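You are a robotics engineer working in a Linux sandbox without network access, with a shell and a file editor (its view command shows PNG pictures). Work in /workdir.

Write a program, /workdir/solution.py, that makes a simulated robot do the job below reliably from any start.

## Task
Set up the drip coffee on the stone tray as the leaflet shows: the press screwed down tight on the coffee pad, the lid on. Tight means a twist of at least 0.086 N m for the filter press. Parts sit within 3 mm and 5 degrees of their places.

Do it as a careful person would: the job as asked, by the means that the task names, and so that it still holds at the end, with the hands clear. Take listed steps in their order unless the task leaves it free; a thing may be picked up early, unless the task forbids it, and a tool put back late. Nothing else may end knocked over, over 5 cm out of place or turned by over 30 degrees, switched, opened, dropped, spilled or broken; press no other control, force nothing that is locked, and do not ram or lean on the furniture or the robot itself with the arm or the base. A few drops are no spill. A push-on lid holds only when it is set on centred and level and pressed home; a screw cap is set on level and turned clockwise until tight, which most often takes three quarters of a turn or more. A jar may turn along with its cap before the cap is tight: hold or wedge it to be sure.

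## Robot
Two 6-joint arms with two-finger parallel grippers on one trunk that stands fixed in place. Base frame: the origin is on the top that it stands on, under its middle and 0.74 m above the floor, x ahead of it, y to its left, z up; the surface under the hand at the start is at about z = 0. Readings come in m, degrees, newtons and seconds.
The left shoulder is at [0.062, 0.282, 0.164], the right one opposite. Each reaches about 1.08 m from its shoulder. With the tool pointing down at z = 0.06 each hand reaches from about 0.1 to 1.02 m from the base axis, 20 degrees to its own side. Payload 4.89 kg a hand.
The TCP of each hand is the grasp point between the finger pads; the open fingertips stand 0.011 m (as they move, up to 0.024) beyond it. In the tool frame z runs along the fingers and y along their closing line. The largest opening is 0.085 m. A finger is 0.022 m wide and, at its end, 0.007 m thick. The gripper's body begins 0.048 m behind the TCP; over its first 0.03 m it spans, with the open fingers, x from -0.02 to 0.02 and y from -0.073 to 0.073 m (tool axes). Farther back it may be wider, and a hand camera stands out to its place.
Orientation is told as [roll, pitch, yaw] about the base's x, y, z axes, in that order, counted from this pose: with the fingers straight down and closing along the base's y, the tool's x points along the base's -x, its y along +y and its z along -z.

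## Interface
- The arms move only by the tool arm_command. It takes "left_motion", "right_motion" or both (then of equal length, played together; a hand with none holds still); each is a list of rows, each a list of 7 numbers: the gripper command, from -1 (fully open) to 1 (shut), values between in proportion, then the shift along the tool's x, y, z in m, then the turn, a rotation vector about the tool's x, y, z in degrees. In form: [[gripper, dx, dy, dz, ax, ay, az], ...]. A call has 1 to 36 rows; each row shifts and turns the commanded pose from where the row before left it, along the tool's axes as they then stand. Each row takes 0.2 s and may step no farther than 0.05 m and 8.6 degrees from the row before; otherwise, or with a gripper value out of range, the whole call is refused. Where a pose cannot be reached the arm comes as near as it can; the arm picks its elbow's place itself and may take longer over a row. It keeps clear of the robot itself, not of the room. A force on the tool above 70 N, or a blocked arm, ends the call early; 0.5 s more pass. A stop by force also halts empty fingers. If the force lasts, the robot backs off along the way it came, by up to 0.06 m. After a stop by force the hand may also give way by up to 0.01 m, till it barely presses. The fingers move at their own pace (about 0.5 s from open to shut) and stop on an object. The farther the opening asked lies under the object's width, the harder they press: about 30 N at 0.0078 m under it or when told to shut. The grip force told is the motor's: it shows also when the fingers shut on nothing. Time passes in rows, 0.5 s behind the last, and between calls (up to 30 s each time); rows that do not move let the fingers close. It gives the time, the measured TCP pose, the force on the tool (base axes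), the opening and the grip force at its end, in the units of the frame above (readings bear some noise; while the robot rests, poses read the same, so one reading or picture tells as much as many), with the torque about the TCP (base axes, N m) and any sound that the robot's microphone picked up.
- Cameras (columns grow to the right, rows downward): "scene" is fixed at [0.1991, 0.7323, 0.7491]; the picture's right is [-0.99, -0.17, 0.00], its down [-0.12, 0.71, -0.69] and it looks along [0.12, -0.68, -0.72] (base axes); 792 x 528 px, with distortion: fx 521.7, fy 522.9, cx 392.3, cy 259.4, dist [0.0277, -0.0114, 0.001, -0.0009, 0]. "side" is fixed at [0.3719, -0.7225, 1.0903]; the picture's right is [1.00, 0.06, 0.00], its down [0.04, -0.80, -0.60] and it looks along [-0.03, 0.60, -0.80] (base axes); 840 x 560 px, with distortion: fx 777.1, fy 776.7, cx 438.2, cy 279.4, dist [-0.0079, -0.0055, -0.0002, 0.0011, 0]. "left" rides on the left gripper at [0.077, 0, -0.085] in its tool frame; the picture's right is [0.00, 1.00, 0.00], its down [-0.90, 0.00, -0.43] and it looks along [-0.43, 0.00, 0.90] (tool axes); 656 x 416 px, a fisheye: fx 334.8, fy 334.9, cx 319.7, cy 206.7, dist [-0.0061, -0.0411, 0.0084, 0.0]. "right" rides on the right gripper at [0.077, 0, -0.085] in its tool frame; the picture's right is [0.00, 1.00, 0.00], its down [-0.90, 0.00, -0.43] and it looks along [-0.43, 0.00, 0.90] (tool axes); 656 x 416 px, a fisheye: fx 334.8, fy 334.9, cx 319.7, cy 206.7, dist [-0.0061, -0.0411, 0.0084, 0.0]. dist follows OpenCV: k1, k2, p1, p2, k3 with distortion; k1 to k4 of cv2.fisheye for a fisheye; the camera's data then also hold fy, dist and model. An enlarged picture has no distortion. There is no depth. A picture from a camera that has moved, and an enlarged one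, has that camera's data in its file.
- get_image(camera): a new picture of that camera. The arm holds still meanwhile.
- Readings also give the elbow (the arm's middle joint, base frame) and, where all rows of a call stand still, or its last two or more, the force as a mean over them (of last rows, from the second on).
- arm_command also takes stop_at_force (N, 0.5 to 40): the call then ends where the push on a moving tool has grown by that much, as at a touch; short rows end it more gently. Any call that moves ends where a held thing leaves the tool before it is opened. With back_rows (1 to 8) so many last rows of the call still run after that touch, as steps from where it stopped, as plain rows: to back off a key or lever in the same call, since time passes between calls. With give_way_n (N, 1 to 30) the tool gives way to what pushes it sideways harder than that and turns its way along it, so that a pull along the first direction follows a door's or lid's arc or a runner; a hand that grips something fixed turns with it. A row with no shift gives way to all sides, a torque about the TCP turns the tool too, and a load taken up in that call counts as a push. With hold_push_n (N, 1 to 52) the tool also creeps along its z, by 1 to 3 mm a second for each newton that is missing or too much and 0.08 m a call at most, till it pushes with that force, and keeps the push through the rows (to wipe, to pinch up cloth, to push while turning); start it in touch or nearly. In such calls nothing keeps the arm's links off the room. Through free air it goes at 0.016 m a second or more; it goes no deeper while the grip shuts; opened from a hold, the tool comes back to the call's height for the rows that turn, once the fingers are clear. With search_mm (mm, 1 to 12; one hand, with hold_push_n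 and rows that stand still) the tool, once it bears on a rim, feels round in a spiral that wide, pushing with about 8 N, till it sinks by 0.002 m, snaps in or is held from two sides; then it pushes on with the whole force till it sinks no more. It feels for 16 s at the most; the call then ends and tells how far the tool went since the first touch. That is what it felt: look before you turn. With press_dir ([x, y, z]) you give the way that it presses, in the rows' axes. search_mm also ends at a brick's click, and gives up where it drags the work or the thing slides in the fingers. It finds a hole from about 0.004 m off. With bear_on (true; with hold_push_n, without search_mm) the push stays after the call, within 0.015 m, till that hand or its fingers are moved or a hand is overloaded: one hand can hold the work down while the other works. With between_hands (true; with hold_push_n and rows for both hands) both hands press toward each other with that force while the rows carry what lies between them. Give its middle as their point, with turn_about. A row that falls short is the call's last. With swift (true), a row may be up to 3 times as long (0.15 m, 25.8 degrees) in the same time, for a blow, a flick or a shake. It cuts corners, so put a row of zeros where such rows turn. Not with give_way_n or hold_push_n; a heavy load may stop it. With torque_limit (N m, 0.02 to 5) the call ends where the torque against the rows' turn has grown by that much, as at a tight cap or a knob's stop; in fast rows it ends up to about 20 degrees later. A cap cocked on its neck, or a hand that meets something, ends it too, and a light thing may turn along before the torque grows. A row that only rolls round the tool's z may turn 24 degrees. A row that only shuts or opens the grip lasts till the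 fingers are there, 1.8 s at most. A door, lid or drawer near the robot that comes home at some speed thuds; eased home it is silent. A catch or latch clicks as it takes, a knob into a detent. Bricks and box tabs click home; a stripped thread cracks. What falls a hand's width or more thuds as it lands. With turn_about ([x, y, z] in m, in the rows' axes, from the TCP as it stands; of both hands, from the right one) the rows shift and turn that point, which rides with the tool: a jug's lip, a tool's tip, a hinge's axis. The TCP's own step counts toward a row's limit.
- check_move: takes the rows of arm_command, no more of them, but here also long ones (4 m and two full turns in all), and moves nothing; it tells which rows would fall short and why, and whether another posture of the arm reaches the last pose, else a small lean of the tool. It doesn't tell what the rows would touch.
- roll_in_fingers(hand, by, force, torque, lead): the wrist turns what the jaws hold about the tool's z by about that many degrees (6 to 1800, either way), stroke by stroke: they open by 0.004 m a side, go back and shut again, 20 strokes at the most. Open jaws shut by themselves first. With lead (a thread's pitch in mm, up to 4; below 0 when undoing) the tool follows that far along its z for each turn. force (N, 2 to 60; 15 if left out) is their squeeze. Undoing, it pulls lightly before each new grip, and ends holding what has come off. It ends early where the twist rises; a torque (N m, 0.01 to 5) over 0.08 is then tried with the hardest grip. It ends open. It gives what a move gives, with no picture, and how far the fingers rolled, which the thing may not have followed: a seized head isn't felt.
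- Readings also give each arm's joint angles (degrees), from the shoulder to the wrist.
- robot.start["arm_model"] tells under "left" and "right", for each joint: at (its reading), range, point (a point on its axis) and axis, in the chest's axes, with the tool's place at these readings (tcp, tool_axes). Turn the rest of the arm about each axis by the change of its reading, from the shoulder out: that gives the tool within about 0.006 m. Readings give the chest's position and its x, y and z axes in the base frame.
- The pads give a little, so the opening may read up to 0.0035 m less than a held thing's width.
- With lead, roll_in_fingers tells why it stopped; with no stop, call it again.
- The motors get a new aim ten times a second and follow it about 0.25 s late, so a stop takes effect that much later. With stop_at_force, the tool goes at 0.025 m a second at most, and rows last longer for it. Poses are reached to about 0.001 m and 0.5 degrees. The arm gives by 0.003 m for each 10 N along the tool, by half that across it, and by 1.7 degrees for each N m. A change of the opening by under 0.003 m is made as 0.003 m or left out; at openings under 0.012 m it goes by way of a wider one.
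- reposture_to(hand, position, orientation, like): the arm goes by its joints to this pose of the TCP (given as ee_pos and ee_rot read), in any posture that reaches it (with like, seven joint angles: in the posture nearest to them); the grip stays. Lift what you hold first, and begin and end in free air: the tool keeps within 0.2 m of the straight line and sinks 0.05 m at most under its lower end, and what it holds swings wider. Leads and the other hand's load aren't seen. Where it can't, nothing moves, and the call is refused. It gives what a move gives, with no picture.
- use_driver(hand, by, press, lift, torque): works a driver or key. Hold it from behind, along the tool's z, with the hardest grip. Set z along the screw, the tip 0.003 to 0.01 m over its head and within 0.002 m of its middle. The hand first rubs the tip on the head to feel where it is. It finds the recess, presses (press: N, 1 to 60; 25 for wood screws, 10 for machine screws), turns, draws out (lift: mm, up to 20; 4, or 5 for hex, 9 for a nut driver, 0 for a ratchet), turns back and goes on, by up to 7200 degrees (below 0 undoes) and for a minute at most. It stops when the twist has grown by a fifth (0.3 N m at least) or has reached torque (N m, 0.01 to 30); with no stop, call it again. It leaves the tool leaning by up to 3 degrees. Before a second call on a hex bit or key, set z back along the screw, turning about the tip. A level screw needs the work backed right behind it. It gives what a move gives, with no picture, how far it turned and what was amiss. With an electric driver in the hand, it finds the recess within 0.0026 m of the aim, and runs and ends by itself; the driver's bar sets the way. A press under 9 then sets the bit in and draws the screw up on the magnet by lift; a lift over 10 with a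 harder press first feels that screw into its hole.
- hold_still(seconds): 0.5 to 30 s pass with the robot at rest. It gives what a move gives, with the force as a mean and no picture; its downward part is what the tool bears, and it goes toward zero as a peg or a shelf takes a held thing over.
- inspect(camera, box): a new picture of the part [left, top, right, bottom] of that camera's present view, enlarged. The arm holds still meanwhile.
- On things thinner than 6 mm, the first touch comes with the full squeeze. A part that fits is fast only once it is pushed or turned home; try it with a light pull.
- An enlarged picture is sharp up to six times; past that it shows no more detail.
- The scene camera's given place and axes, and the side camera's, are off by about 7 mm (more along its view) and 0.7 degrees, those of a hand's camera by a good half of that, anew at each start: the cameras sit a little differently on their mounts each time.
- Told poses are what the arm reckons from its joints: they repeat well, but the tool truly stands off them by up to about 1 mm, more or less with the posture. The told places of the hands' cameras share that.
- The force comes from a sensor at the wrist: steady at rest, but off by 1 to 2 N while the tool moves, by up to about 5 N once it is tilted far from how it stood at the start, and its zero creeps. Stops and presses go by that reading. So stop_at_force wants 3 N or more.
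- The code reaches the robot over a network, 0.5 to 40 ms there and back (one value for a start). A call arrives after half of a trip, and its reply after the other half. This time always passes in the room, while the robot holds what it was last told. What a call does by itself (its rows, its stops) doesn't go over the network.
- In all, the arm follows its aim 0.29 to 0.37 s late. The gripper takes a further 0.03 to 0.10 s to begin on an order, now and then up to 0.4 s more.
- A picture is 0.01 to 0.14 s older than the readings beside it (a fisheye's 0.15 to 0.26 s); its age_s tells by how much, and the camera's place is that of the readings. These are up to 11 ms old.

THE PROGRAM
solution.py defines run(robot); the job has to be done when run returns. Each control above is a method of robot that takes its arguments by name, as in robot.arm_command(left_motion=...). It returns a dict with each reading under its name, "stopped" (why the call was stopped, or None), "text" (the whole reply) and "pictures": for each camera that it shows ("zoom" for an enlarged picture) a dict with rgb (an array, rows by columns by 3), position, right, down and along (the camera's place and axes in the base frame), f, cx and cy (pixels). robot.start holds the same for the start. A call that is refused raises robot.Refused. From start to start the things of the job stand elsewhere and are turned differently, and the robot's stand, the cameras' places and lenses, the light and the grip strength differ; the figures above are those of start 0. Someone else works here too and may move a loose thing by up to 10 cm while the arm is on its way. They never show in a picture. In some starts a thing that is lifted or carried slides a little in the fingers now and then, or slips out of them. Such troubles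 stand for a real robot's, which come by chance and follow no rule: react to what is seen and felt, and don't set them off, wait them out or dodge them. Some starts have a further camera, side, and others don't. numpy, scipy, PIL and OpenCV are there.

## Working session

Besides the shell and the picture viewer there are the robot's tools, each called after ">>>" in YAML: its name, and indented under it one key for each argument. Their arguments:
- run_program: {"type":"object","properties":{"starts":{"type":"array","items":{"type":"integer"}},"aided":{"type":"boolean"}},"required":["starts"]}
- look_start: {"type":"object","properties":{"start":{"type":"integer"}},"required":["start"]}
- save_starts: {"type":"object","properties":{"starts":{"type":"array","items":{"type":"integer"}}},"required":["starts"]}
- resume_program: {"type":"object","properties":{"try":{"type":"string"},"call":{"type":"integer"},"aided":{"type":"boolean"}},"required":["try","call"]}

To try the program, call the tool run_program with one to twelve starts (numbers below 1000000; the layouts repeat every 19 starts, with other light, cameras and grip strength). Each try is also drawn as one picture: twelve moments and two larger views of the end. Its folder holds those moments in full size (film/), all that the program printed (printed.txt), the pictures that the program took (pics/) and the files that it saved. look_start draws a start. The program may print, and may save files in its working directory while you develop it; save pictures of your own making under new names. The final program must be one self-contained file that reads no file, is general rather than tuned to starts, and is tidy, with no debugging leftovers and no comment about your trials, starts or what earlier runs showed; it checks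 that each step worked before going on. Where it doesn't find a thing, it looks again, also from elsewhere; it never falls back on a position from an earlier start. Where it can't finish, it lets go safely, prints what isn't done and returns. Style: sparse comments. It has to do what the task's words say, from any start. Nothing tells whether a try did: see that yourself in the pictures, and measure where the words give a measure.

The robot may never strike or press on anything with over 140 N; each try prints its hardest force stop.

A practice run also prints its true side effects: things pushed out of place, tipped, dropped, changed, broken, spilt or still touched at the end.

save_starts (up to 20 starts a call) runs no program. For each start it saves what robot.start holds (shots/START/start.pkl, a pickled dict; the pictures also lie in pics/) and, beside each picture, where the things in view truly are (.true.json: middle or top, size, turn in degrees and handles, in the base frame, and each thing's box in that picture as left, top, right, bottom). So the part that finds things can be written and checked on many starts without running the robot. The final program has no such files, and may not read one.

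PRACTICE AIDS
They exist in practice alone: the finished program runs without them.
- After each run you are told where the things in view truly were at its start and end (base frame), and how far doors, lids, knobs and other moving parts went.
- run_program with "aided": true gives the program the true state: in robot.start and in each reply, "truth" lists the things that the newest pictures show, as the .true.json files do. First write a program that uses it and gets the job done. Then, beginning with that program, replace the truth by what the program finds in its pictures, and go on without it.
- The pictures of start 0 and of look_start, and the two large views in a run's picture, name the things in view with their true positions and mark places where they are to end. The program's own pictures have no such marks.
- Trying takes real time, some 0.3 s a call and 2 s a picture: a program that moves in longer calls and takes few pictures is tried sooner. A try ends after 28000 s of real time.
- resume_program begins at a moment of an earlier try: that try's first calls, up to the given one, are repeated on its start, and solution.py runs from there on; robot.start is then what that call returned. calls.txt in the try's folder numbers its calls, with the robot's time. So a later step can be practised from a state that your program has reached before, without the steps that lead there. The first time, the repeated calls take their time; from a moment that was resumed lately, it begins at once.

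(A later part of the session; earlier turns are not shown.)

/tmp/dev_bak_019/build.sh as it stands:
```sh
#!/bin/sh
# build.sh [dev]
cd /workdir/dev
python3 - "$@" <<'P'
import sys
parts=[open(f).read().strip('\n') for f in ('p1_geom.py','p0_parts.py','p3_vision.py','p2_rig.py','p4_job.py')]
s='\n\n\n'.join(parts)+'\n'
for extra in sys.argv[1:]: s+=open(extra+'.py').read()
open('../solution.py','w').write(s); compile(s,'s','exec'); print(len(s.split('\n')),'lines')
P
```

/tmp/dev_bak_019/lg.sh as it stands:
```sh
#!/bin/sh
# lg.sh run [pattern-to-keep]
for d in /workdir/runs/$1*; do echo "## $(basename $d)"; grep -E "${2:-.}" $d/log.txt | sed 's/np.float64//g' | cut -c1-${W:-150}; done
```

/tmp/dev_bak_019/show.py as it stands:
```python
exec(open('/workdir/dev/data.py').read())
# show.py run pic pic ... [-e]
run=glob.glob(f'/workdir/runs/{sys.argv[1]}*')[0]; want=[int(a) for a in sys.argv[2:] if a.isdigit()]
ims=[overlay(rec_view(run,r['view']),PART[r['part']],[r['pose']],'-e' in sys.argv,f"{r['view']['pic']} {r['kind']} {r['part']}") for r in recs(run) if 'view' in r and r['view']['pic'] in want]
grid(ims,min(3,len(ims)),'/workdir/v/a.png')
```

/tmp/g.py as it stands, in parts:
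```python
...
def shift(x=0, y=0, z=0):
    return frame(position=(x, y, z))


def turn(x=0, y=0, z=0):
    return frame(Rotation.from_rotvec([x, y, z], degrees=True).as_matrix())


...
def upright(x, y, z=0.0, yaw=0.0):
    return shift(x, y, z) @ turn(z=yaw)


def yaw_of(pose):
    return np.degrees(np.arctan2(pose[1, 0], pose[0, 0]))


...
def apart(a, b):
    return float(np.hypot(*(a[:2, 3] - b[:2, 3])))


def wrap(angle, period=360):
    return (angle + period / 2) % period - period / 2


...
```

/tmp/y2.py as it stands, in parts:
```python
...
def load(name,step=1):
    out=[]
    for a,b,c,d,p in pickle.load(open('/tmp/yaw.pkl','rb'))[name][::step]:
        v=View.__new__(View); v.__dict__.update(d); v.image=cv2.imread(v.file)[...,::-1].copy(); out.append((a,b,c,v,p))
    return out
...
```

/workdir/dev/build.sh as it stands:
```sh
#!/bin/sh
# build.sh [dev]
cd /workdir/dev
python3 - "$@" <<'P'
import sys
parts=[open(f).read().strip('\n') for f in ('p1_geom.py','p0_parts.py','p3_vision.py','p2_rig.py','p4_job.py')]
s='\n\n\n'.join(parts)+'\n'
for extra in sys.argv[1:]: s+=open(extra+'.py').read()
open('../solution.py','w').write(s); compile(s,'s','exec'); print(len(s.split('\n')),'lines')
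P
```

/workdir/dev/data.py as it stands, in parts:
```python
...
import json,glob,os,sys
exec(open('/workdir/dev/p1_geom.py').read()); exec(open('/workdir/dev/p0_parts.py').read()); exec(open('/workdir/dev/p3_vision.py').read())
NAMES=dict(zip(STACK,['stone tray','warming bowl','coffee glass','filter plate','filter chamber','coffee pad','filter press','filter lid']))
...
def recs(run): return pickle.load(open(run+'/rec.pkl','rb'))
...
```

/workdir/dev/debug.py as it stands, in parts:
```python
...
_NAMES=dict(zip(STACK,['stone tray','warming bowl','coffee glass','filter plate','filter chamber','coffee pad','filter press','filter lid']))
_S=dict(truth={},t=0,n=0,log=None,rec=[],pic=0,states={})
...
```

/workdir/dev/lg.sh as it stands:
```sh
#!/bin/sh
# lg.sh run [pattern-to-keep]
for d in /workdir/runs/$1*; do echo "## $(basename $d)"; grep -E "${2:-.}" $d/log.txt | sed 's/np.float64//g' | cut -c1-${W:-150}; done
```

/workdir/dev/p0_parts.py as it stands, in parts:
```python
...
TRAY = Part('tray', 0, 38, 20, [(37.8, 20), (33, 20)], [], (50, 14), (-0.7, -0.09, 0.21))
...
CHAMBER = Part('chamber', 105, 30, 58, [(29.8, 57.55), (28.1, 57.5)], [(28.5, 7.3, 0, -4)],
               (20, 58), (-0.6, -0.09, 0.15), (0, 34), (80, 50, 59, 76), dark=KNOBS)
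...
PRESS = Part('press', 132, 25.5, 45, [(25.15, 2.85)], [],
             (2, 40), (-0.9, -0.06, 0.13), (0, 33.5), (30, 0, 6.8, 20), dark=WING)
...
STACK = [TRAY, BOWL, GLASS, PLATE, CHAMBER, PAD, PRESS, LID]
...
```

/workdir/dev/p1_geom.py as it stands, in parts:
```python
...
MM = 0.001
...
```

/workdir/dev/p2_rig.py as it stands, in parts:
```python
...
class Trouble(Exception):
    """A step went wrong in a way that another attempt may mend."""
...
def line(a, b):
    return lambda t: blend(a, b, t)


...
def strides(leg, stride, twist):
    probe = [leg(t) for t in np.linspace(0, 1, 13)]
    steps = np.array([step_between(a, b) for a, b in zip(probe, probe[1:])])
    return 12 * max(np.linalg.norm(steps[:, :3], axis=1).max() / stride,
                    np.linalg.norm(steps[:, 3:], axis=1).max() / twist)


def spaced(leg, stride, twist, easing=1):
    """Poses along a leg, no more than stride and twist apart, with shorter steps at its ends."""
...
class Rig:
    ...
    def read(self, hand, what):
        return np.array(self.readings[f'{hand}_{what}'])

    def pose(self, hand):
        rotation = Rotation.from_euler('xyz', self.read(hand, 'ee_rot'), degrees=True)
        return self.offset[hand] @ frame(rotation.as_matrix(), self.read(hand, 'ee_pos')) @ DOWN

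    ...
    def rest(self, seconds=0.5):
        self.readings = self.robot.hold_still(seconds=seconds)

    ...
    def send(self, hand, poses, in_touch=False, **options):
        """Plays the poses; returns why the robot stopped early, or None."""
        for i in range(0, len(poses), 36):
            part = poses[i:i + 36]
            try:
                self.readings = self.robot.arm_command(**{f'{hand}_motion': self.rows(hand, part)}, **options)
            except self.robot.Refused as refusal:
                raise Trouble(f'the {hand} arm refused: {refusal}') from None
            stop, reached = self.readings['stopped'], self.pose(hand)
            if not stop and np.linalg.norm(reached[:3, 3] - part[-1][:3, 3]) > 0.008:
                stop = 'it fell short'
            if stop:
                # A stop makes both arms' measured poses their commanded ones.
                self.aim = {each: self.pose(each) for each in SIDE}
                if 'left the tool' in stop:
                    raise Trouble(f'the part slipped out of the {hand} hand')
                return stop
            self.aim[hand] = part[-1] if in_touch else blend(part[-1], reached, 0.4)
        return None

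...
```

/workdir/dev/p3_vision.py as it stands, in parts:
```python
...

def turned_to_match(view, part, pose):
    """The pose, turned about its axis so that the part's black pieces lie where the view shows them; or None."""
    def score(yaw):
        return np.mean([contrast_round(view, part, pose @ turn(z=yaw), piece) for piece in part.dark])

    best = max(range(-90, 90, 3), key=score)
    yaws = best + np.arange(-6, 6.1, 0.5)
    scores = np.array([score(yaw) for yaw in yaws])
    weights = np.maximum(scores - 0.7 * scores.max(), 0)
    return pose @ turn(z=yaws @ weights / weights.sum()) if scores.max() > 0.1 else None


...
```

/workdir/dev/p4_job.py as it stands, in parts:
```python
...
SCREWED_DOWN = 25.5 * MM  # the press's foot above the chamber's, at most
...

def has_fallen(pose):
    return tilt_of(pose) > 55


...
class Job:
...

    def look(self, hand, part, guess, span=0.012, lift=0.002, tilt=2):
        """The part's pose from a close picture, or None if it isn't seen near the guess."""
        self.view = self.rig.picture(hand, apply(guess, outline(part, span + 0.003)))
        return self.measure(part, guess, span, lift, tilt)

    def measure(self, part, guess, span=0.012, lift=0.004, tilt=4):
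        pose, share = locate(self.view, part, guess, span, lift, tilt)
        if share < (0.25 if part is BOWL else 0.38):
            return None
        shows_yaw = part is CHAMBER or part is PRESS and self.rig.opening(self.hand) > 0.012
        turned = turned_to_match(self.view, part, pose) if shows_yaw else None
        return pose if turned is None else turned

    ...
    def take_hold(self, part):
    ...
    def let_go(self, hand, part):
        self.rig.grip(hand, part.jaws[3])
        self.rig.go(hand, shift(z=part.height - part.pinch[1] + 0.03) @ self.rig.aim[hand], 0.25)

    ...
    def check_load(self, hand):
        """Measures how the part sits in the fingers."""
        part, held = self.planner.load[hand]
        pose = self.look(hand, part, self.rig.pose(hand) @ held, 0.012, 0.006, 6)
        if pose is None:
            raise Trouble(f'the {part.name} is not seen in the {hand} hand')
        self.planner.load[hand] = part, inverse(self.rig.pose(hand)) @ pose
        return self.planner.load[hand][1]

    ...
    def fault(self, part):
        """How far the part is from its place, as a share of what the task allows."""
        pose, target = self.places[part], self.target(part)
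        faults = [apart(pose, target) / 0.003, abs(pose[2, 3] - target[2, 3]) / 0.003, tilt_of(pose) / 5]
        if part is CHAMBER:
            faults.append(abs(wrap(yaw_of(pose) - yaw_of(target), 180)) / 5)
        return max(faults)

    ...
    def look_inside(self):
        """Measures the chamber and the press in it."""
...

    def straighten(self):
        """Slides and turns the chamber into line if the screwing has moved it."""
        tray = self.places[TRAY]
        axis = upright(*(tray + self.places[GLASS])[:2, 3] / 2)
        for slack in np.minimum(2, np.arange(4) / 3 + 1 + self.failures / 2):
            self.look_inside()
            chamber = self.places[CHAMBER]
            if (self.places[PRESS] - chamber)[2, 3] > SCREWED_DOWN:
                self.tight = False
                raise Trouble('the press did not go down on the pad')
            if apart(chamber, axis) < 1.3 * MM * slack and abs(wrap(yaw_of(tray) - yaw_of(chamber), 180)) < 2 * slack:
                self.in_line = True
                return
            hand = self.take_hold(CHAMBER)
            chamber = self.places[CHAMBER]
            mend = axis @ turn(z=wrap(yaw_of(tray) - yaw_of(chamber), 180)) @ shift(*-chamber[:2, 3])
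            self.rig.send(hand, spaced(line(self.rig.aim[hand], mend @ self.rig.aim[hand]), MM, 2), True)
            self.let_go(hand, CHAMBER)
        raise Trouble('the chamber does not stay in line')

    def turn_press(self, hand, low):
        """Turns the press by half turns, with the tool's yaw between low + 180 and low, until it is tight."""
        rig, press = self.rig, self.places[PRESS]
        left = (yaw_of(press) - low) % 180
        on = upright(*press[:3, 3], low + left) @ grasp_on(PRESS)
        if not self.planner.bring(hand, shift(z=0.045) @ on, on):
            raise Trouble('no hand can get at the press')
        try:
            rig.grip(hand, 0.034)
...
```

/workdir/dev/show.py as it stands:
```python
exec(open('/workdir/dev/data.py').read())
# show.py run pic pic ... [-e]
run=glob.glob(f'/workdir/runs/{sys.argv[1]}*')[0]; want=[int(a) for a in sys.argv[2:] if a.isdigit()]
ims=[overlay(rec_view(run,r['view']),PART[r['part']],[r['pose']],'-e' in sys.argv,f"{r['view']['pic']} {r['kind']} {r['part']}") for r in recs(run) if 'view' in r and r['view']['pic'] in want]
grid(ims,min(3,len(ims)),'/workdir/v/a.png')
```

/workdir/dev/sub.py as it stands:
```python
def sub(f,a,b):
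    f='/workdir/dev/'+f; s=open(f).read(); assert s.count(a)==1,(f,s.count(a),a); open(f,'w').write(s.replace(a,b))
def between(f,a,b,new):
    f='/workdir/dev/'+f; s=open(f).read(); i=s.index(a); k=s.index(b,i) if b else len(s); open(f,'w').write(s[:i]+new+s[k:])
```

```bash
cd /workdir && W=190 dev/lg.sh 023_start212 '.' | grep -B3 -A8 "left the tool" | head -50;  W=170 dev/lg.sh 023_start204 '.' | sed -n '/==== screw/,$p' | grep -v "grip . 0.0000 -> 0.006"; W=300 dev/lg.sh 023 'SHORT|SOUND'
```

```text
[125  181.9] grasps glass 46 left (143.2 -63.5 77.8 y45.0 t0.0) 
[130  187.9] look take_hold l glass (143.5 -63.7 -0.2 y0.0 t0.4) [0.65] true(143 -63 0 y-176 t0)
[132  191.3] grip l 0.0530 -> 0.0624 F39.9 f[-0.3 -0.9  0.9] 
[134  194.6]    STOP row 5 (left hand): the held thing left the tool [(10, 0.1316, [-0.3, 0.3, -0.1], 0.0542)]
[134  194.6] pick_up TROUBLE the part slipped out of the left hand
[138  203.7] recover  
[138  203.7] ==== add glass
[150  223.6]    likely 3 standing 0.80 (145.2 -66.1 0.6 y145.1 t0.0) 0.72 (145.1 -66.1 1.3 y2.7 t0.8)
[150  223.6]    likely 3 fallen 0.12 (100.1 -76.8 40.5 y18.1 t85.4) 0.10 (143.4 -58.9 37.1 y109.1 t81.2)
[150  223.6] examine glass lead (143.0 -62.8 0.0 y0.0 t0.0) -> (145.2 -66.1 0.6 y145.1 t0.0) true(145 -65 0 y-173 t0)
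[150  223.6] search  
[150  223.6] grasps glass 46 left (145.2 -66.1 78.4 y55.1 t0.0) 
--
[352  496.7] look set_down l chamber (337.1 15.2 105.1 y-76.9 t0.1) [0.56] true(336 15 105 y-77 t0)
[355  500.4] look check_load l press (336.2 15.9 172.1 y62.8 t0.2) [0.8] true(336 16 172 y63 t1)
[358  503.2] look check_load l press (337.4 15.1 175.1 y62.8 t0.5) [0.8] true(337 15 175 y63 t1)
[360  507.9]    STOP row 12 (left hand): the held thing left the tool [(18, 0.2013, [-0.3, 0.3, 1.2], 0.0)]
[360  507.9] set_down TROUBLE the part slipped out of the left hand
[364  513.8] recover  
[364  513.8] ==== add press
[368  516.3] look look_down l press (338.3 15.0 132.2 y-117.9 t1.8) [0.97] true(337 16 132 y67 t0)
[368  516.3] fault press 0.40 target (337.0 15.1 132.1 y-77.0 t0.0) 
[368  516.3] ==== screw_press 
[371  517.9] look look_down l chamber (338.0 14.7 104.9 y-76.7 t0.4) [0.58] true(337 16 105 y-77 t0)
[371  517.9] look look_inside l press (338.2 15.0 132.3 y66.8 t0.1) [0.98] true(337 16 132 y67 t0)
[293  412.2] ==== screw_press 
[296  413.8] look look_down r chamber (382.9 138.9 105.0 y55.6 t0.3) [0.56] true(382 138 105 y56 t0)
[296  413.8] look look_inside r press (382.6 139.2 132.7 y-4.7 t0.8) [0.97] true(382 138 132 y176 t0)
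[296  413.8] holds 33 right z=[ 0.6673  0.7317 -0.1392] x=[-0.0938 -0.1028 -0.9903] low -180 
[303  429.4]    MOVED arm_command filter chamber [382, 138, 134] -> [382, 140, 134] t 0 y 56.0
[303  429.4]    MOVED arm_command filter press [382, 138, 155] -> [382, 140, 155] t 0 y 177.0
[303  429.4] grip r 0.0500 -> 0.0585 F35.5 f[1.3 1.7 2.1] 
[308  436.3] look look_down l press (382.5 140.0 132.0 y-3.4 t0.3) [0.96] true(382 140 132 y177 t0)
[345  500.0]    STOP row 15 (left hand): the torque grew by the amount asked [(15, 0.1892, [-0.3, 0.2, 0.6], 0.0068)]
[347  502.0]    rest [(0.14, [0.4, -0.2, -0.4]), (-0.22, [1.0, 1.8, 2.0])]
[349  504.1]    rest [(0.14, [-0.1, -0.6, -0.3]), (-0.2, [1.7, 2.3, 2.5])]
[351  506.2]    rest [(0.35, [-0.7, -1.2, -0.2]), (-0.41, [1.1, 1.7, 3.0])]
[353  509.7] turn_press  
[357  518.3] screw_press  cpu3.4
[357  518.3] ==== straighten 
[364  533.5] look look_down l chamber (383.0 139.6 105.0 y56.8 t0.1) [0.56] true(383 139 105 y56 t0)
[364  533.5] look look_inside l press (383.0 139.6 129.4 y-7.6 t0.3) [0.96] true(383 139 129 y172 t0)
[364  533.5] ==== add lid
[364  533.5] grasps lid 42 right (58.0 -96.0 50.3 y60.0 t0.0) 
[372  547.3] look approach r lid (57.0 -96.4 0.1 y0.0 t0.1) [0.99] true(57 -97 0 y-163 t0)
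[372  547.3] grasps lid 42 right (57.0 -96.5 50.4 y60.0 t0.0) 
[377  553.6] look take_hold r lid (57.3 -96.5 -0.4 y-0.0 t0.1) [0.76] true(57 -97 0 y-163 t0)
[379  555.8] grip r 0.0000 -> 0.0180 F36.1 f[0.4 0.7 1.7] 
[383  561.1] look check_load r lid (57.1 -96.2 104.0 y-0.0 t0.2) [0.57] true(57 -97 104 y-163 t0)
[387  568.0] look set_down r chamber (383.0 140.3 105.0 y56.3 t0.2) [0.59] true(383 139 105 y56 t0)
[390  571.8] look check_load r lid (382.8 139.6 190.3 y-24.5 t0.1) [0.6] true(383 139 191 y173 t0)
[398  582.5] look look_down r lid (383.2 140.6 157.0 y55.5 t0.0) [0.96] true(383 140 157 y173 t0)
[398  582.5] fault lid 0.19 target (382.9 140.1 157.0 y55.5 t0.0) 
[401  586.3] recover  
[403  591.0] end cpu 68.219887155
## 023_start200
## 023_start204
## 023_start206
## 023_start207
## 023_start208
## 023_start209
## 023_start210
## 023_start211
## 023_start212
## 023_start213
```

```bash
cd /workdir && cat > dev/stats.py <<'E'
exec(open('/workdir/dev/data.py').read())
rel=[]
for run in sorted(g for p in sys.argv[1:] for g in glob.glob(f'/workdir/runs/{p}*')):
    R=[r for r in recs(run) if 'truth' in r]; st=pickle.load(open(run+'/states.pkl','rb')); st=st[max(st)]
    if R[-1].get('part')!='lid' or not R[-1]['truth']: continue
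    T={p:np.array(R[-1]['truth'][NAMES[p]]['centre'][:2])*1000 for p in STACK}
    ch=[r for r in R if r.get('part')=='chamber' and r['kind']=='look_down' and r['pose'] is not None][-1]
    et=st['places']['tray'][:2,3]*1000-T[TRAY]; ec=ch['pose'][:2,3]*1000-np.array(ch['truth'][NAMES[CHAMBER]]['centre'][:2])*1000
    rel.append(ec-et)
    print(os.path.basename(run),' '.join('%.1f'%np.linalg.norm(T[p]-T[TRAY]) for p in STACK[1:]),'| step',' '.join('%.1f'%np.linalg.norm(T[p]-T[STACK[min(i,4)]]) for i,p in enumerate(STACK[1:])),'| tray err',et.round(1),'ch err',ec.round(1),'seen off',((ch['pose']-st['places']['tray'])[:2,3]*1000).round(1))
print(np.sqrt(np.mean(np.square(rel),0)))
E
python3 dev/stats.py 019 022 023; python3 dev/show.py 023_start210 201 208 211
```

```text
019_start21 0.0 1.0 1.4 1.4 2.0 1.4 1.0 | step 0.0 1.0 1.0 0.0 1.4 0.0 1.0 | tray err [-0.5 -0.2] ch err [-0.3 -0.8] seen off [1.2 0.5]
019_start25 0.0 1.0 1.0 1.0 1.0 1.0 1.0 | step 0.0 1.0 0.0 0.0 1.4 0.0 0.0 | tray err [-0.  -0.8] ch err [0.7 0.1] seen off [-0.3 -0.1]
019_start30 1.4 1.0 1.0 1.4 1.4 1.4 1.0 | step 1.4 1.0 1.4 1.0 0.0 0.0 1.0 | tray err [-0.9  0.6] ch err [0.6 0.6] seen off [0.5 1. ]
019_start32 1.4 0.0 1.0 1.0 1.0 1.0 1.4 | step 1.4 1.4 1.0 1.4 1.4 0.0 1.0 | tray err [ 0.4 -0.3] ch err [ 0.7 -0.6] seen off [0.2 0.8]
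019_start34 1.0 1.4 2.0 1.0 1.0 1.0 2.0 | step 1.0 1.0 1.4 1.0 2.0 0.0 1.0 | tray err [1.1 0. ] ch err [ 0.9 -0.5] seen off [ 0.8 -0.6]
022_start200 1.0 1.0 1.0 1.4 1.4 1.4 1.4 | step 1.0 0.0 0.0 1.0 0.0 0.0 0.0 | tray err [0.3 0.6] ch err [-0.2  0.8] seen off [ 0.5 -0.7]
022_start201 1.0 1.4 1.4 0.0 0.0 0.0 1.4 | step 1.0 1.0 0.0 1.4 0.0 0.0 1.4 | tray err [0.1 0.5] ch err [0.  0.1] seen off [-0.1 -0.4]
022_start202 0.0 0.0 0.0 1.4 1.4 1.4 1.4 | step 0.0 0.0 0.0 1.4 0.0 0.0 0.0 | tray err [-0.2  0.1] ch err [ 0.8 -0.5] seen off [0.  0.4]
022_start203 1.4 1.0 1.0 0.0 1.0 0.0 1.0 | step 1.4 1.0 1.4 1.0 1.0 0.0 1.0 | tray err [-0.4 -0.1] ch err [-0.3  0.5] seen off [0.2 0.6]
022_start204 1.0 1.0 1.0 0.0 1.0 0.0 1.4 | step 1.0 0.0 0.0 1.0 1.0 0.0 1.4 | tray err [0.2 0.6] ch err [0.6 0.4] seen off [ 0.4 -0.2]
022_start205 1.0 1.0 1.0 0.0 1.0 0.0 1.0 | step 1.0 0.0 0.0 1.0 1.0 0.0 1.0 | tray err [0.7 1.4] ch err [1.3 1.2] seen off [ 0.5 -0.2]
023_start200 1.0 1.0 0.0 0.0 1.0 0.0 1.0 | step 1.0 2.0 1.0 0.0 1.0 0.0 1.0 | tray err [0.  0.2] ch err [0.7 0.2] seen off [ 0.7 -0. ]
023_start204 0.0 2.2 2.2 2.2 2.2 2.2 2.8 | step 0.0 2.2 0.0 0.0 1.4 0.0 1.0 | tray err [0.8 0.6] ch err [0.  0.6] seen off [1.2 1. ]
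023_start206 0.0 1.0 2.0 1.4 2.0 1.4 2.0 | step 0.0 1.0 1.0 1.4 1.4 0.0 1.4 | tray err [ 0.  -1.2] ch err [-0.   0.9] seen off [-1.   1.1]
023_start207 1.0 2.2 1.0 1.0 1.0 1.0 1.0 | step 1.0 1.4 1.4 0.0 0.0 0.0 1.4 | tray err [0.3 0.7] ch err [0.6 0.5] seen off [-0.7 -0.2]
023_start208 0.0 0.0 0.0 0.0 0.0 0.0 0.0 | step 0.0 0.0 0.0 0.0 0.0 0.0 0.0 | tray err [-0.1  0.1] ch err [-0.1  0. ] seen off [ 0.  -0.1]
023_start209 1.0 1.4 1.0 0.0 1.0 0.0 0.0 | step 1.0 1.0 1.0 1.0 1.0 0.0 0.0 | tray err [0.2 0.5] ch err [1.2 0.6] seen off [1. 0.]
023_start210 1.0 0.0 0.0 1.0 1.0 1.0 1.0 | step 1.0 1.0 0.0 1.0 0.0 0.0 0.0 | tray err [-0.3 -0.3] ch err [-0.  -1.1] seen off [0.3 0.2]
023_start211 0.0 0.0 1.0 0.0 1.0 0.0 0.0 | step 0.0 0.0 1.0 1.0 1.0 0.0 0.0 | tray err [-0.1  0.5] ch err [-0.8  0.4] seen off [-0.7 -0.2]
023_start212 1.0 1.4 1.0 1.0 1.0 1.0 1.0 | step 1.0 1.0 1.0 0.0 2.0 0.0 1.4 | tray err [ 0.9 -0.7] ch err [-0.4 -1. ] seen off [-0.3 -0.3]
023_start213 1.0 1.4 1.4 1.4 1.0 1.4 1.4 | step 1.0 1.0 0.0 0.0 1.0 0.0 0.0 | tray err [ 0.4 -1.6] ch err [-1.  -1.2] seen off [-0.3  0.4]
[0.7097 0.6129]
```

View /workdir/v/a.png

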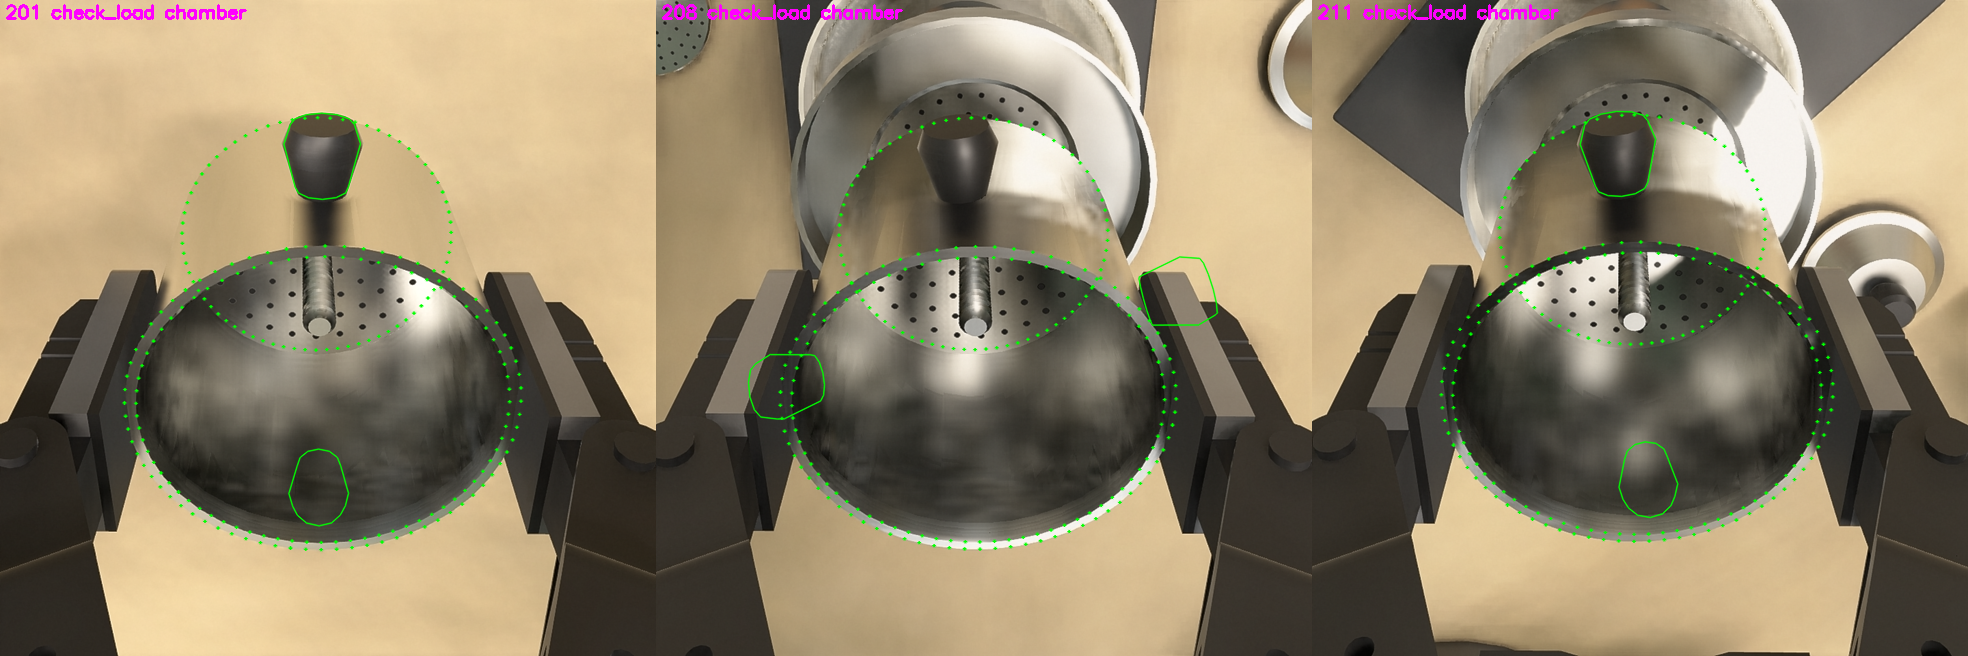

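```bash
cd /workdir && cat > /tmp/ed.py <<'E'
exec(open('/workdir/dev/sub.py').read())
V,R,J='p3_vision.py','p2_rig.py','p4_job.py'
sub(V,"def turned_to_match(view, part, pose):","def turned_to_match(view, part, pose, twist):")
sub(V,"max(range(-90, 90, 3), key=score)","max(range(-twist, twist, 3), key=score)")
sub(J,"""    def look(self, hand, part, guess, span=0.012, lift=0.002, tilt=2):""","""    def look(self, hand, part, guess, span=0.012, lift=0.002, tilt=2, twist=90):""")
sub(J,"return self.measure(part, guess, span, lift, tilt)","return self.measure(part, guess, span, lift, tilt, twist)")
sub(J,"def measure(self, part, guess, span=0.012, lift=0.004, tilt=4):","def measure(self, part, guess, span=0.012, lift=0.004, tilt=4, twist=90):")
sub(J,"turned_to_match(self.view, part, pose) if","turned_to_match(self.view, part, pose, twist) if")
sub(J,"self.rig.pose(hand) @ held, 0.012, 0.006, 6)","self.rig.pose(hand) @ held, 0.012, 0.006, 6, 18)")
sub(R,"if not stop and np.linalg.norm(reached[:3, 3] - part[-1][:3, 3]) > 0.008:","if not stop and strides(line(reached, part[-1]), 0.008, 5) > 1:")
E
python3 /tmp/ed.py; cat dev/mkresume.py; python3 dev/mkresume.py 023_start204
```

```text
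# mkresume.py run call : writes dev/resume.py with the job's state at that call
import sys,glob,pickle,base64
st=pickle.load(open(glob.glob(f'/workdir/runs/{sys.argv[1]}*')[0]+'/states.pkl','rb'))
if len(sys.argv)<3: print({n:(len(s['stacked']),s['tight']) for n,s in st.items()}); sys.exit()
open('/workdir/dev/resume.py','w').write('''
import base64 as _b64
_ST=_pk.loads(_b64.b64decode(%r))
def _rinit(s,robot):
    s.robot=robot; s.readings=robot.start
    s.offset,s.mount,s.seat,s.jaws,s.lens=(_ST[k] for k in('offset','mount','seat','jaws','lens')); s.aim={h:s.pose(h) for h in SIDE}
Rig.__init__=_rinit
def _bear(s):
    P={p.name:p for p in STACK}; s.places.update({P[n]:m for n,m in _ST['places'].items()}); s.stacked=[P[n] for n in _ST['stacked']]
    s.hand,s.room.leaflet,s.tight=_ST['hand'],_ST['leaflet'],_ST['tight']; s.rig.rest()
Job.get_bearings=_bear
'''%base64.b64encode(pickle.dumps(st[int(sys.argv[2])])))
{88: (1, False), 121: (2, False), 152: (3, False), 185: (4, False), 223: (5, False), 257: (6, False), 293: (7, False), 357: (7, True), 364: (7, True)}
```

```bash
cd /workdir && cat > dev/spiral.py <<'E'

def _offs(tag):
    T=_S['truth']; t=np.array(T['stone tray']['centre'])
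    print(tag,' '.join('%s(%d,%d%s)'%(p.name[:2],*np.round((np.array(T[_NAMES[p]]['centre'])-t)[:2]*1000),'' if not T[_NAMES[p]].get('tilt') else ' t%s'%T[_NAMES[p]]['tilt']) for p in STACK[1:5]),t[:2])
def _build(job):
    rig=job.rig; job.look_inside(); _offs('start')
    hand=job.take_hold(CHAMBER); _offs('held')
    home=shift(*(job.places[TRAY]-job.places[CHAMBER])[:2,3])@rig.aim[hand]
    def go(p): rig.send(hand,spaced(line(rig.aim[hand],p),MM,2),True); rig.rest()
    go(home); _offs('home')
    for A,turns,n,d in((2.5,3,8,(3,0)),(2.5,4,8,(0,-3)),(3,4,8,(-3,3)),(2,3,8,(0,3))):
        go(shift(d[0]*MM,d[1]*MM)@home); _offs('push %s'%(d,)); go(home); _offs('back')
        N=turns*n
        rig.send(hand,[shift(*(A*MM*(1-i/N)*np.array([np.cos(2*np.pi*i/n),np.sin(2*np.pi*i/n)])))@home for i in range(N+1)],True); rig.rest(); _offs(f'spiral {A} {turns}')
    job.let_go(hand,CHAMBER); _offs('let go')
Job.build=_build
E
python3 dev/mkresume.py 023_start204 357 && dev/build.sh debug resume spiral
```

```text
1771 lines
```

>>> resume_program:
  try: "023_start204"
  call: 357
  aided: true

```text
start 204: the program ran to its end; ended at 615 s after 53 calls; force stops 0; side effects: none; picture: runs/024_start204/film.png
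truly, at the start (base frame, m): stone tray middle [0.381, 0.138, 0.01], turned -124.0 degrees; warming bowl middle [0.394, 0.359, 0.025], turned -59.0 degrees; coffee glass middle [0.331, -0.099, 0.043], turned -150.0 degrees; filter plate middle [0.193, 0.004, 0.009], turned -87.0 degrees; filter chamber middle [0.295, -0.255, 0.029], turned -61.0 degrees; coffee pad middle [0.198, 0.359, 0.007], turned -39.0 degrees; filter lid middle [0.057, -0.097, 0.019], turned -163.0 degrees; filter press middle [0.428, -0.087, 0.023], turned 151.0 degrees; leaflet middle [0.609, 0.124, 0.133], turned -90.0 degrees
truly, at the end (base frame, m): stone tray middle [0.381, 0.138, 0.01], turned -124.0 degrees; warming bowl middle [0.381, 0.138, 0.039], turned -84.0 degrees; coffee glass middle [0.382, 0.139, 0.068], turned -115.0 degrees; filter plate middle [0.381, 0.138, 0.112], turned -73.0 degrees; filter chamber middle [0.381, 0.138, 0.134], turned 56.0 degrees; coffee pad middle [0.38, 0.138, 0.122], turned -62.0 degrees; filter lid middle [0.057, -0.097, 0.019], turned -163.0 degrees; filter press middle [0.381, 0.138, 0.152], turned 172.0 degrees
start bo(0,0) gl(2,1) pl(2,1) ch(2,1) [0.381 0.138]
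held bo(0,0) gl(2,1) pl(2,1) ch(2,1) [0.381 0.138]
home bo(0,0) gl(2,1) pl(1,1) ch(1,0) [0.381 0.138]
push (3, 0) bo(0,0) gl(2,1) pl(3,0) ch(4,0) [0.381 0.138]
back bo(0,0) gl(2,1) pl(1,1) ch(2,0) [0.381 0.138]
spiral 2.5 3 bo(0,0) gl(2,0) pl(2,1) ch(1,0) [0.381 0.138]
push (0, -3) bo(0,0) gl(2,0) pl(2,-1) ch(1,-2) [0.381 0.138]
back bo(0,0) gl(2,0) pl(1,1) ch(1,0) [0.381 0.138]
spiral 2.5 4 bo(0,0) gl(2,0) pl(2,1) ch(2,1) [0.381 0.138]
push (-3, 3) bo(0,0) gl(0,2) pl(-1,3) ch(-2,4) [0.381 0.138]
back bo(0,0) gl(0,2) pl(1,1) ch(1,1) [0.381 0.138]
spiral 3 4 bo(0,0) gl(1,1) pl(0,1) ch(1,0) [0.381 0.138]
push (0, 3) bo(0,0) gl(1,1) pl(1,3) ch(1,3) [0.381 0.138]
back bo(0,0) gl(1,1) pl(1,0) ch(1,0) [0.381 0.138]
spiral 2 3 bo(0,0) gl(1,1) pl(0,0) ch(0,0) [0.381 0.138]
let go bo(0,0) gl(1,1) pl(0,0) ch(0,0) [0.381 0.138]
the drip coffee is set up
```

```bash
cd /workdir && cat > /tmp/ed.py <<'E'
exec(open('/workdir/dev/sub.py').read())
V,R,J='p3_vision.py','p2_rig.py','p4_job.py'
between(J,"    def straighten(self):","    def turn_press",'''    def straighten(self):
        """Slides and turns the chamber into line, since the screwing moves it a little."""
        rig, tray = self.rig, self.places[TRAY]
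        for attempt in range(self.failures, self.failures + 4):
            self.look_inside()
            chamber, slack = self.places[CHAMBER], min(2 + attempt, 5) / 3
            if (self.places[PRESS] - chamber)[2, 3] > SCREWED_DOWN:
                self.tight = False
                raise Trouble('the press did not go down on the pad')
            if attempt and apart(chamber, tray) < 1.3 * MM * slack and abs(askew(chamber, tray)) < 2 * slack:
                self.in_line = True
                return
            hand = self.take_hold(CHAMBER)
            chamber = self.places[CHAMBER]
            home = upright(*tray[:2, 3], 0, askew(chamber, tray)) @ shift(*-chamber[:2, 3]) @ rig.aim[hand]
            # The plate and the glass follow with some play: a shrinking circle leaves each in the middle.
            spiral = [shift(*turn(z=45 * i)[:2, 0] * i * 0.1 * MM) @ home for i in range(40, -1, -1)]
            rig.send(hand, spaced(line(rig.aim[hand], spiral[0]), MM, 2) + spiral, True)
            self.let_go(hand, CHAMBER)
        raise Trouble('the chamber does not stay in line')

''')
sub(J,"faults.append(abs(wrap(yaw_of(pose) - yaw_of(target), 180)) / 5)","faults.append(abs(askew(pose, target)) / 5)")
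sub(J,'''def has_fallen(pose):''','''def askew(chamber, tray):
    """The turn that would bring the chamber's knobs in line with the tray."""
    return wrap(yaw_of(tray) - yaw_of(chamber), 180)


def has_fallen(pose):''')
E
python3 /tmp/ed.py; dev/build.sh debug
```

```text
1750 lines
```

>>> run_program:
  starts: [214,215,216,217,218,219,220,221]
  aided: true

```text
start 214: the program ran to its end; ended at 649 s after 451 calls; force stops 0; side effects: none; picture: runs/025_start214/film.png
truly, at the start (base frame, m): stone tray middle [0.079, 0.156, 0.01], turned -8.0 degrees; warming bowl middle [0.262, 0.298, 0.025], turned -100.0 degrees; coffee glass middle [0.104, -0.001, 0.043], turned 94.0 degrees; filter plate middle [0.264, 0.086, 0.009], turned 154.0 degrees; filter chamber middle [0.066, -0.138, 0.029], turned -20.0 degrees; coffee pad middle [0.369, -0.025, 0.007], turned 39.0 degrees; filter lid middle [0.223, -0.19, 0.019], turned 72.0 degrees; filter press middle [0.192, -0.031, 0.023], turned -75.0 degrees; leaflet middle [0.542, 0.111, 0.133], turned -93.0 degrees
truly, at the end (base frame, m): stone tray middle [0.079, 0.156, 0.01], turned -8.0 degrees; warming bowl middle [0.079, 0.157, 0.039], turned 170.0 degrees; coffee glass middle [0.078, 0.157, 0.068], turned 102.0 degrees; filter plate middle [0.078, 0.157, 0.112], turned 64.0 degrees; filter chamber middle [0.078, 0.157, 0.134], turned -9.0 degrees; coffee pad middle [0.078, 0.157, 0.122], turned 68.0 degrees; filter lid middle [0.079, 0.157, 0.175], turned 143.0 degrees; filter press middle [0.078, 0.157, 0.152], turned -51.0 degrees
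the fingers met something on their way to the glass
the drip coffee is set up

start 215: the program ran to its end; ended at 660 s after 465 calls; force stops 0; side effects: none; picture: runs/025_start215/film.png
truly, at the start (base frame, m): stone tray middle [0.391, 0.293, 0.01], turned -152.0 degrees; warming bowl middle [0.116, 0.201, 0.025], turned 47.0 degrees; coffee glass middle [0.448, -0.025, 0.043], turned -70.0 degrees; filter plate middle [0.425, 0.487, 0.009], turned -61.0 degrees; filter chamber middle [0.315, -0.239, 0.029], turned -94.0 degrees; coffee pad middle [0.221, 0.389, 0.007], turned 177.0 degrees; filter lid middle [0.335, 0.084, 0.019], turned -167.0 degrees; filter press middle [0.232, 0.127, 0.023], turned -5.0 degrees; leaflet middle [0.649, 0.105, 0.133], turned -89.0 degrees
truly, at the end (base frame, m): stone tray middle [0.391, 0.293, 0.01], turned -152.0 degrees; warming bowl middle [0.391, 0.292, 0.039], turned 71.0 degrees; coffee glass middle [0.39, 0.293, 0.068], turned -44.0 degrees; filter plate middle [0.39, 0.293, 0.112], turned -96.0 degrees; filter chamber middle [0.39, 0.293, 0.134], turned 28.0 degrees; coffee pad middle [0.39, 0.294, 0.122], turned 167.0 degrees; filter lid middle [0.391, 0.293, 0.175], turned -138.0 degrees; filter press middle [0.39, 0.293, 0.152], turned -16.0 degrees
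the part slipped out of the left hand
the drip coffee is set up

start 216: the program ran to its end; ended at 668 s after 454 calls; force stops 0; side effects: none; picture: runs/025_start216/film.png
truly, at the start (base frame, m): stone tray middle [0.263, 0.246, 0.01], turned 164.0 degrees; warming bowl middle [0.446, 0.411, 0.025], turned 180.0 degrees; coffee glass middle [0.214, -0.099, 0.043], turned 104.0 degrees; filter plate middle [0.246, 0.554, 0.009], turned -138.0 degrees; filter chamber middle [0.343, -0.145, 0.029], turned -143.0 degrees; coffee pad middle [0.289, 0.43, 0.007], turned 177.0 degrees; filter lid middle [0.526, -0.076, 0.019], turned 50.0 degrees; filter press middle [0.254, 0.081, 0.023], turned 155.0 degrees; leaflet middle [0.627, 0.271, 0.133], turned -91.0 degrees
truly, at the end (base frame, m): stone tray middle [0.263, 0.246, 0.01], turned 164.0 degrees; warming bowl middle [0.264, 0.247, 0.039], turned 22.0 degrees; coffee glass middle [0.264, 0.246, 0.068], turned 143.0 degrees; filter plate middle [0.263, 0.246, 0.112], turned 158.0 degrees; filter chamber middle [0.264, 0.246, 0.134], turned 164.0 degrees; coffee pad middle [0.264, 0.245, 0.122], turned 176.0 degrees; filter lid middle [0.264, 0.246, 0.175], turned 74.0 degrees; filter press middle [0.264, 0.246, 0.152], turned 163.0 degrees
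the plate is not between the fingers
the drip coffee is set up

start 217: the program ran to its end; ended at 640 s after 429 calls; force stops 0; side effects: none; picture: runs/025_start217/film.png
truly, at the start (base frame, m): stone tray middle [0.35, 0.087, 0.01], turned -92.0 degrees; warming bowl middle [0.434, 0.3, 0.025], turned 163.0 degrees; coffee glass middle [0.38, -0.129, 0.043], turned -12.0 degrees; filter plate middle [0.207, 0.497, 0.009], turned -95.0 degrees; filter chamber middle [0.491, -0.197, 0.029], turned 96.0 degrees; coffee pad middle [0.137, 0.252, 0.007], turned 41.0 degrees; filter lid middle [0.218, -0.127, 0.019], turned -178.0 degrees; filter press middle [0.207, 0.094, 0.023], turned 101.0 degrees; leaflet middle [0.636, 0.122, 0.133], turned -87.0 degrees
truly, at the end (base frame, m): stone tray middle [0.35, 0.087, 0.01], turned -92.0 degrees; warming bowl middle [0.35, 0.086, 0.039], turned 130.0 degrees; coffee glass middle [0.35, 0.087, 0.068], turned -16.0 degrees; filter plate middle [0.35, 0.087, 0.112], turned -121.0 degrees; filter chamber middle [0.349, 0.087, 0.134], turned 88.0 degrees; coffee pad middle [0.351, 0.087, 0.122], turned 12.0 degrees; filter lid middle [0.35, 0.087, 0.175], turned -150.0 degrees; filter press middle [0.349, 0.087, 0.152], turned 74.0 degrees
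the drip coffee is set up

start 218: the program ran to its end; ended at 606 s after 423 calls; force stops 0; side effects: none; picture: runs/025_start218/film.png
truly, at the start (base frame, m): stone tray middle [0.27, 0.117, 0.01], turned 163.0 degrees; warming bowl middle [0.305, 0.306, 0.025], turned 168.0 degrees; coffee glass middle [0.242, -0.176, 0.043], turned 53.0 degrees; filter plate middle [0.261, 0.436, 0.009], turned -167.0 degrees; filter chamber middle [0.095, -0.046, 0.029], turned 83.0 degrees; coffee pad middle [0.154, 0.272, 0.007], turned -71.0 degrees; filter lid middle [0.226, -0.033, 0.019], turned 89.0 degrees; filter press middle [0.087, -0.181, 0.023], turned -163.0 degrees; leaflet middle [0.536, 0.178, 0.133], turned -88.0 degrees
truly, at the end (base frame, m): stone tray middle [0.27, 0.117, 0.01], turned 163.0 degrees; warming bowl middle [0.27, 0.116, 0.039], turned 150.0 degrees; coffee glass middle [0.269, 0.117, 0.068], turned 73.0 degrees; filter plate middle [0.269, 0.118, 0.112], turned 175.0 degrees; filter chamber middle [0.269, 0.118, 0.134], turned 163.0 degrees; coffee pad middle [0.269, 0.119, 0.122], turned -87.0 degrees; filter lid middle [0.269, 0.117, 0.175], turned 112.0 degrees; filter press middle [0.269, 0.118, 0.152], turned -116.0 degrees
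the drip coffee is set up

start 219: the program ran to its end; ended at 607 s after 419 calls; force stops 0; side effects: none; picture: runs/025_start219/film.png
truly, at the start (base frame, m): stone tray middle [0.253, 0.189, 0.01], turned -166.0 degrees; warming bowl middle [0.366, 0.357, 0.025], turned -178.0 degrees; coffee glass middle [0.429, 0.183, 0.043], turned 52.0 degrees; filter plate middle [0.357, 0.496, 0.009], turned -65.0 degrees; filter chamber middle [0.309, -0.096, 0.029], turned -33.0 degrees; coffee pad middle [0.186, 0.364, 0.007], turned -59.0 degrees; filter lid middle [0.221, 0.009, 0.019], turned 91.0 degrees; filter press middle [0.454, 0.072, 0.023], turned -179.0 degrees; leaflet middle [0.641, 0.235, 0.133], turned -91.0 degrees
truly, at the end (base frame, m): stone tray middle [0.253, 0.189, 0.01], turned -166.0 degrees; warming bowl middle [0.253, 0.188, 0.039], turned 157.0 degrees; coffee glass middle [0.253, 0.19, 0.068], turned 41.0 degrees; filter plate middle [0.253, 0.19, 0.112], turned -131.0 degrees; filter chamber middle [0.252, 0.19, 0.134], turned 14.0 degrees; coffee pad middle [0.253, 0.188, 0.122], turned -66.0 degrees; filter lid middle [0.253, 0.19, 0.175], turned 132.0 degrees; filter press middle [0.252, 0.19, 0.152], turned -169.0 degrees
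the drip coffee is set up

start 220: the program ran to its end; ended at 667 s after 454 calls; force stops 0; side effects: none; picture: runs/025_start220/film.png
truly, at the start (base frame, m): stone tray middle [0.352, 0.162, 0.01], turned 89.0 degrees; warming bowl middle [0.347, 0.373, 0.025], turned 138.0 degrees; coffee glass middle [0.334, -0.151, 0.043], turned -169.0 degrees; filter plate middle [0.348, 0.529, 0.009], turned -169.0 degrees; filter chamber middle [0.281, -0.011, 0.029], turned -79.0 degrees; coffee pad middle [0.181, 0.153, 0.007], turned -126.0 degrees; filter lid middle [0.164, -0.153, 0.019], turned 58.0 degrees; filter press middle [0.115, 0.065, 0.023], turned 137.0 degrees; leaflet middle [0.612, 0.198, 0.133], turned -83.0 degrees
truly, at the end (base frame, m): stone tray middle [0.352, 0.162, 0.01], turned 89.0 degrees; warming bowl middle [0.351, 0.161, 0.039], turned 103.0 degrees; coffee glass middle [0.35, 0.161, 0.068], turned -141.0 degrees; filter plate middle [0.351, 0.162, 0.112], turned 143.0 degrees; filter chamber middle [0.352, 0.162, 0.134], turned -91.0 degrees; coffee pad middle [0.352, 0.162, 0.122], turned -119.0 degrees; filter lid middle [0.352, 0.161, 0.175], turned 107.0 degrees; filter press middle [0.352, 0.162, 0.152], turned 169.0 degrees
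the bowl is not between the fingers
the drip coffee is set up

start 221: the program ran to its end; ended at 688 s after 469 calls; force stops 0; side effects: none; picture: runs/025_start221/film.png
truly, at the start (base frame, m): stone tray middle [0.364, 0.164, 0.01], turned -88.0 degrees; warming bowl middle [0.537, 0.36, 0.025], turned 167.0 degrees; coffee glass middle [0.36, -0.056, 0.043], turned -122.0 degrees; filter plate middle [0.159, 0.247, 0.009], turned -112.0 degrees; filter chamber middle [0.418, -0.27, 0.029], turned -4.0 degrees; coffee pad middle [0.378, 0.425, 0.007], turned 44.0 degrees; filter lid middle [0.19, 0.102, 0.019], turned 122.0 degrees; filter press middle [0.154, -0.171, 0.023], turned 128.0 degrees; leaflet middle [0.589, -0.009, 0.133], turned -86.0 degrees
truly, at the end (base frame, m): stone tray middle [0.364, 0.164, 0.01], turned -88.0 degrees; warming bowl middle [0.363, 0.164, 0.039], turned 165.0 degrees; coffee glass middle [0.363, 0.164, 0.068], turned -91.0 degrees; filter plate middle [0.363, 0.164, 0.112], turned -143.0 degrees; filter chamber middle [0.363, 0.164, 0.134], turned 92.0 degrees; coffee pad middle [0.364, 0.164, 0.122], turned -7.0 degrees; filter lid middle [0.364, 0.163, 0.175], turned 155.0 degrees; filter press middle [0.363, 0.164, 0.152], turned 168.0 degrees
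the part slipped out of the left hand
the drip coffee is set up
```

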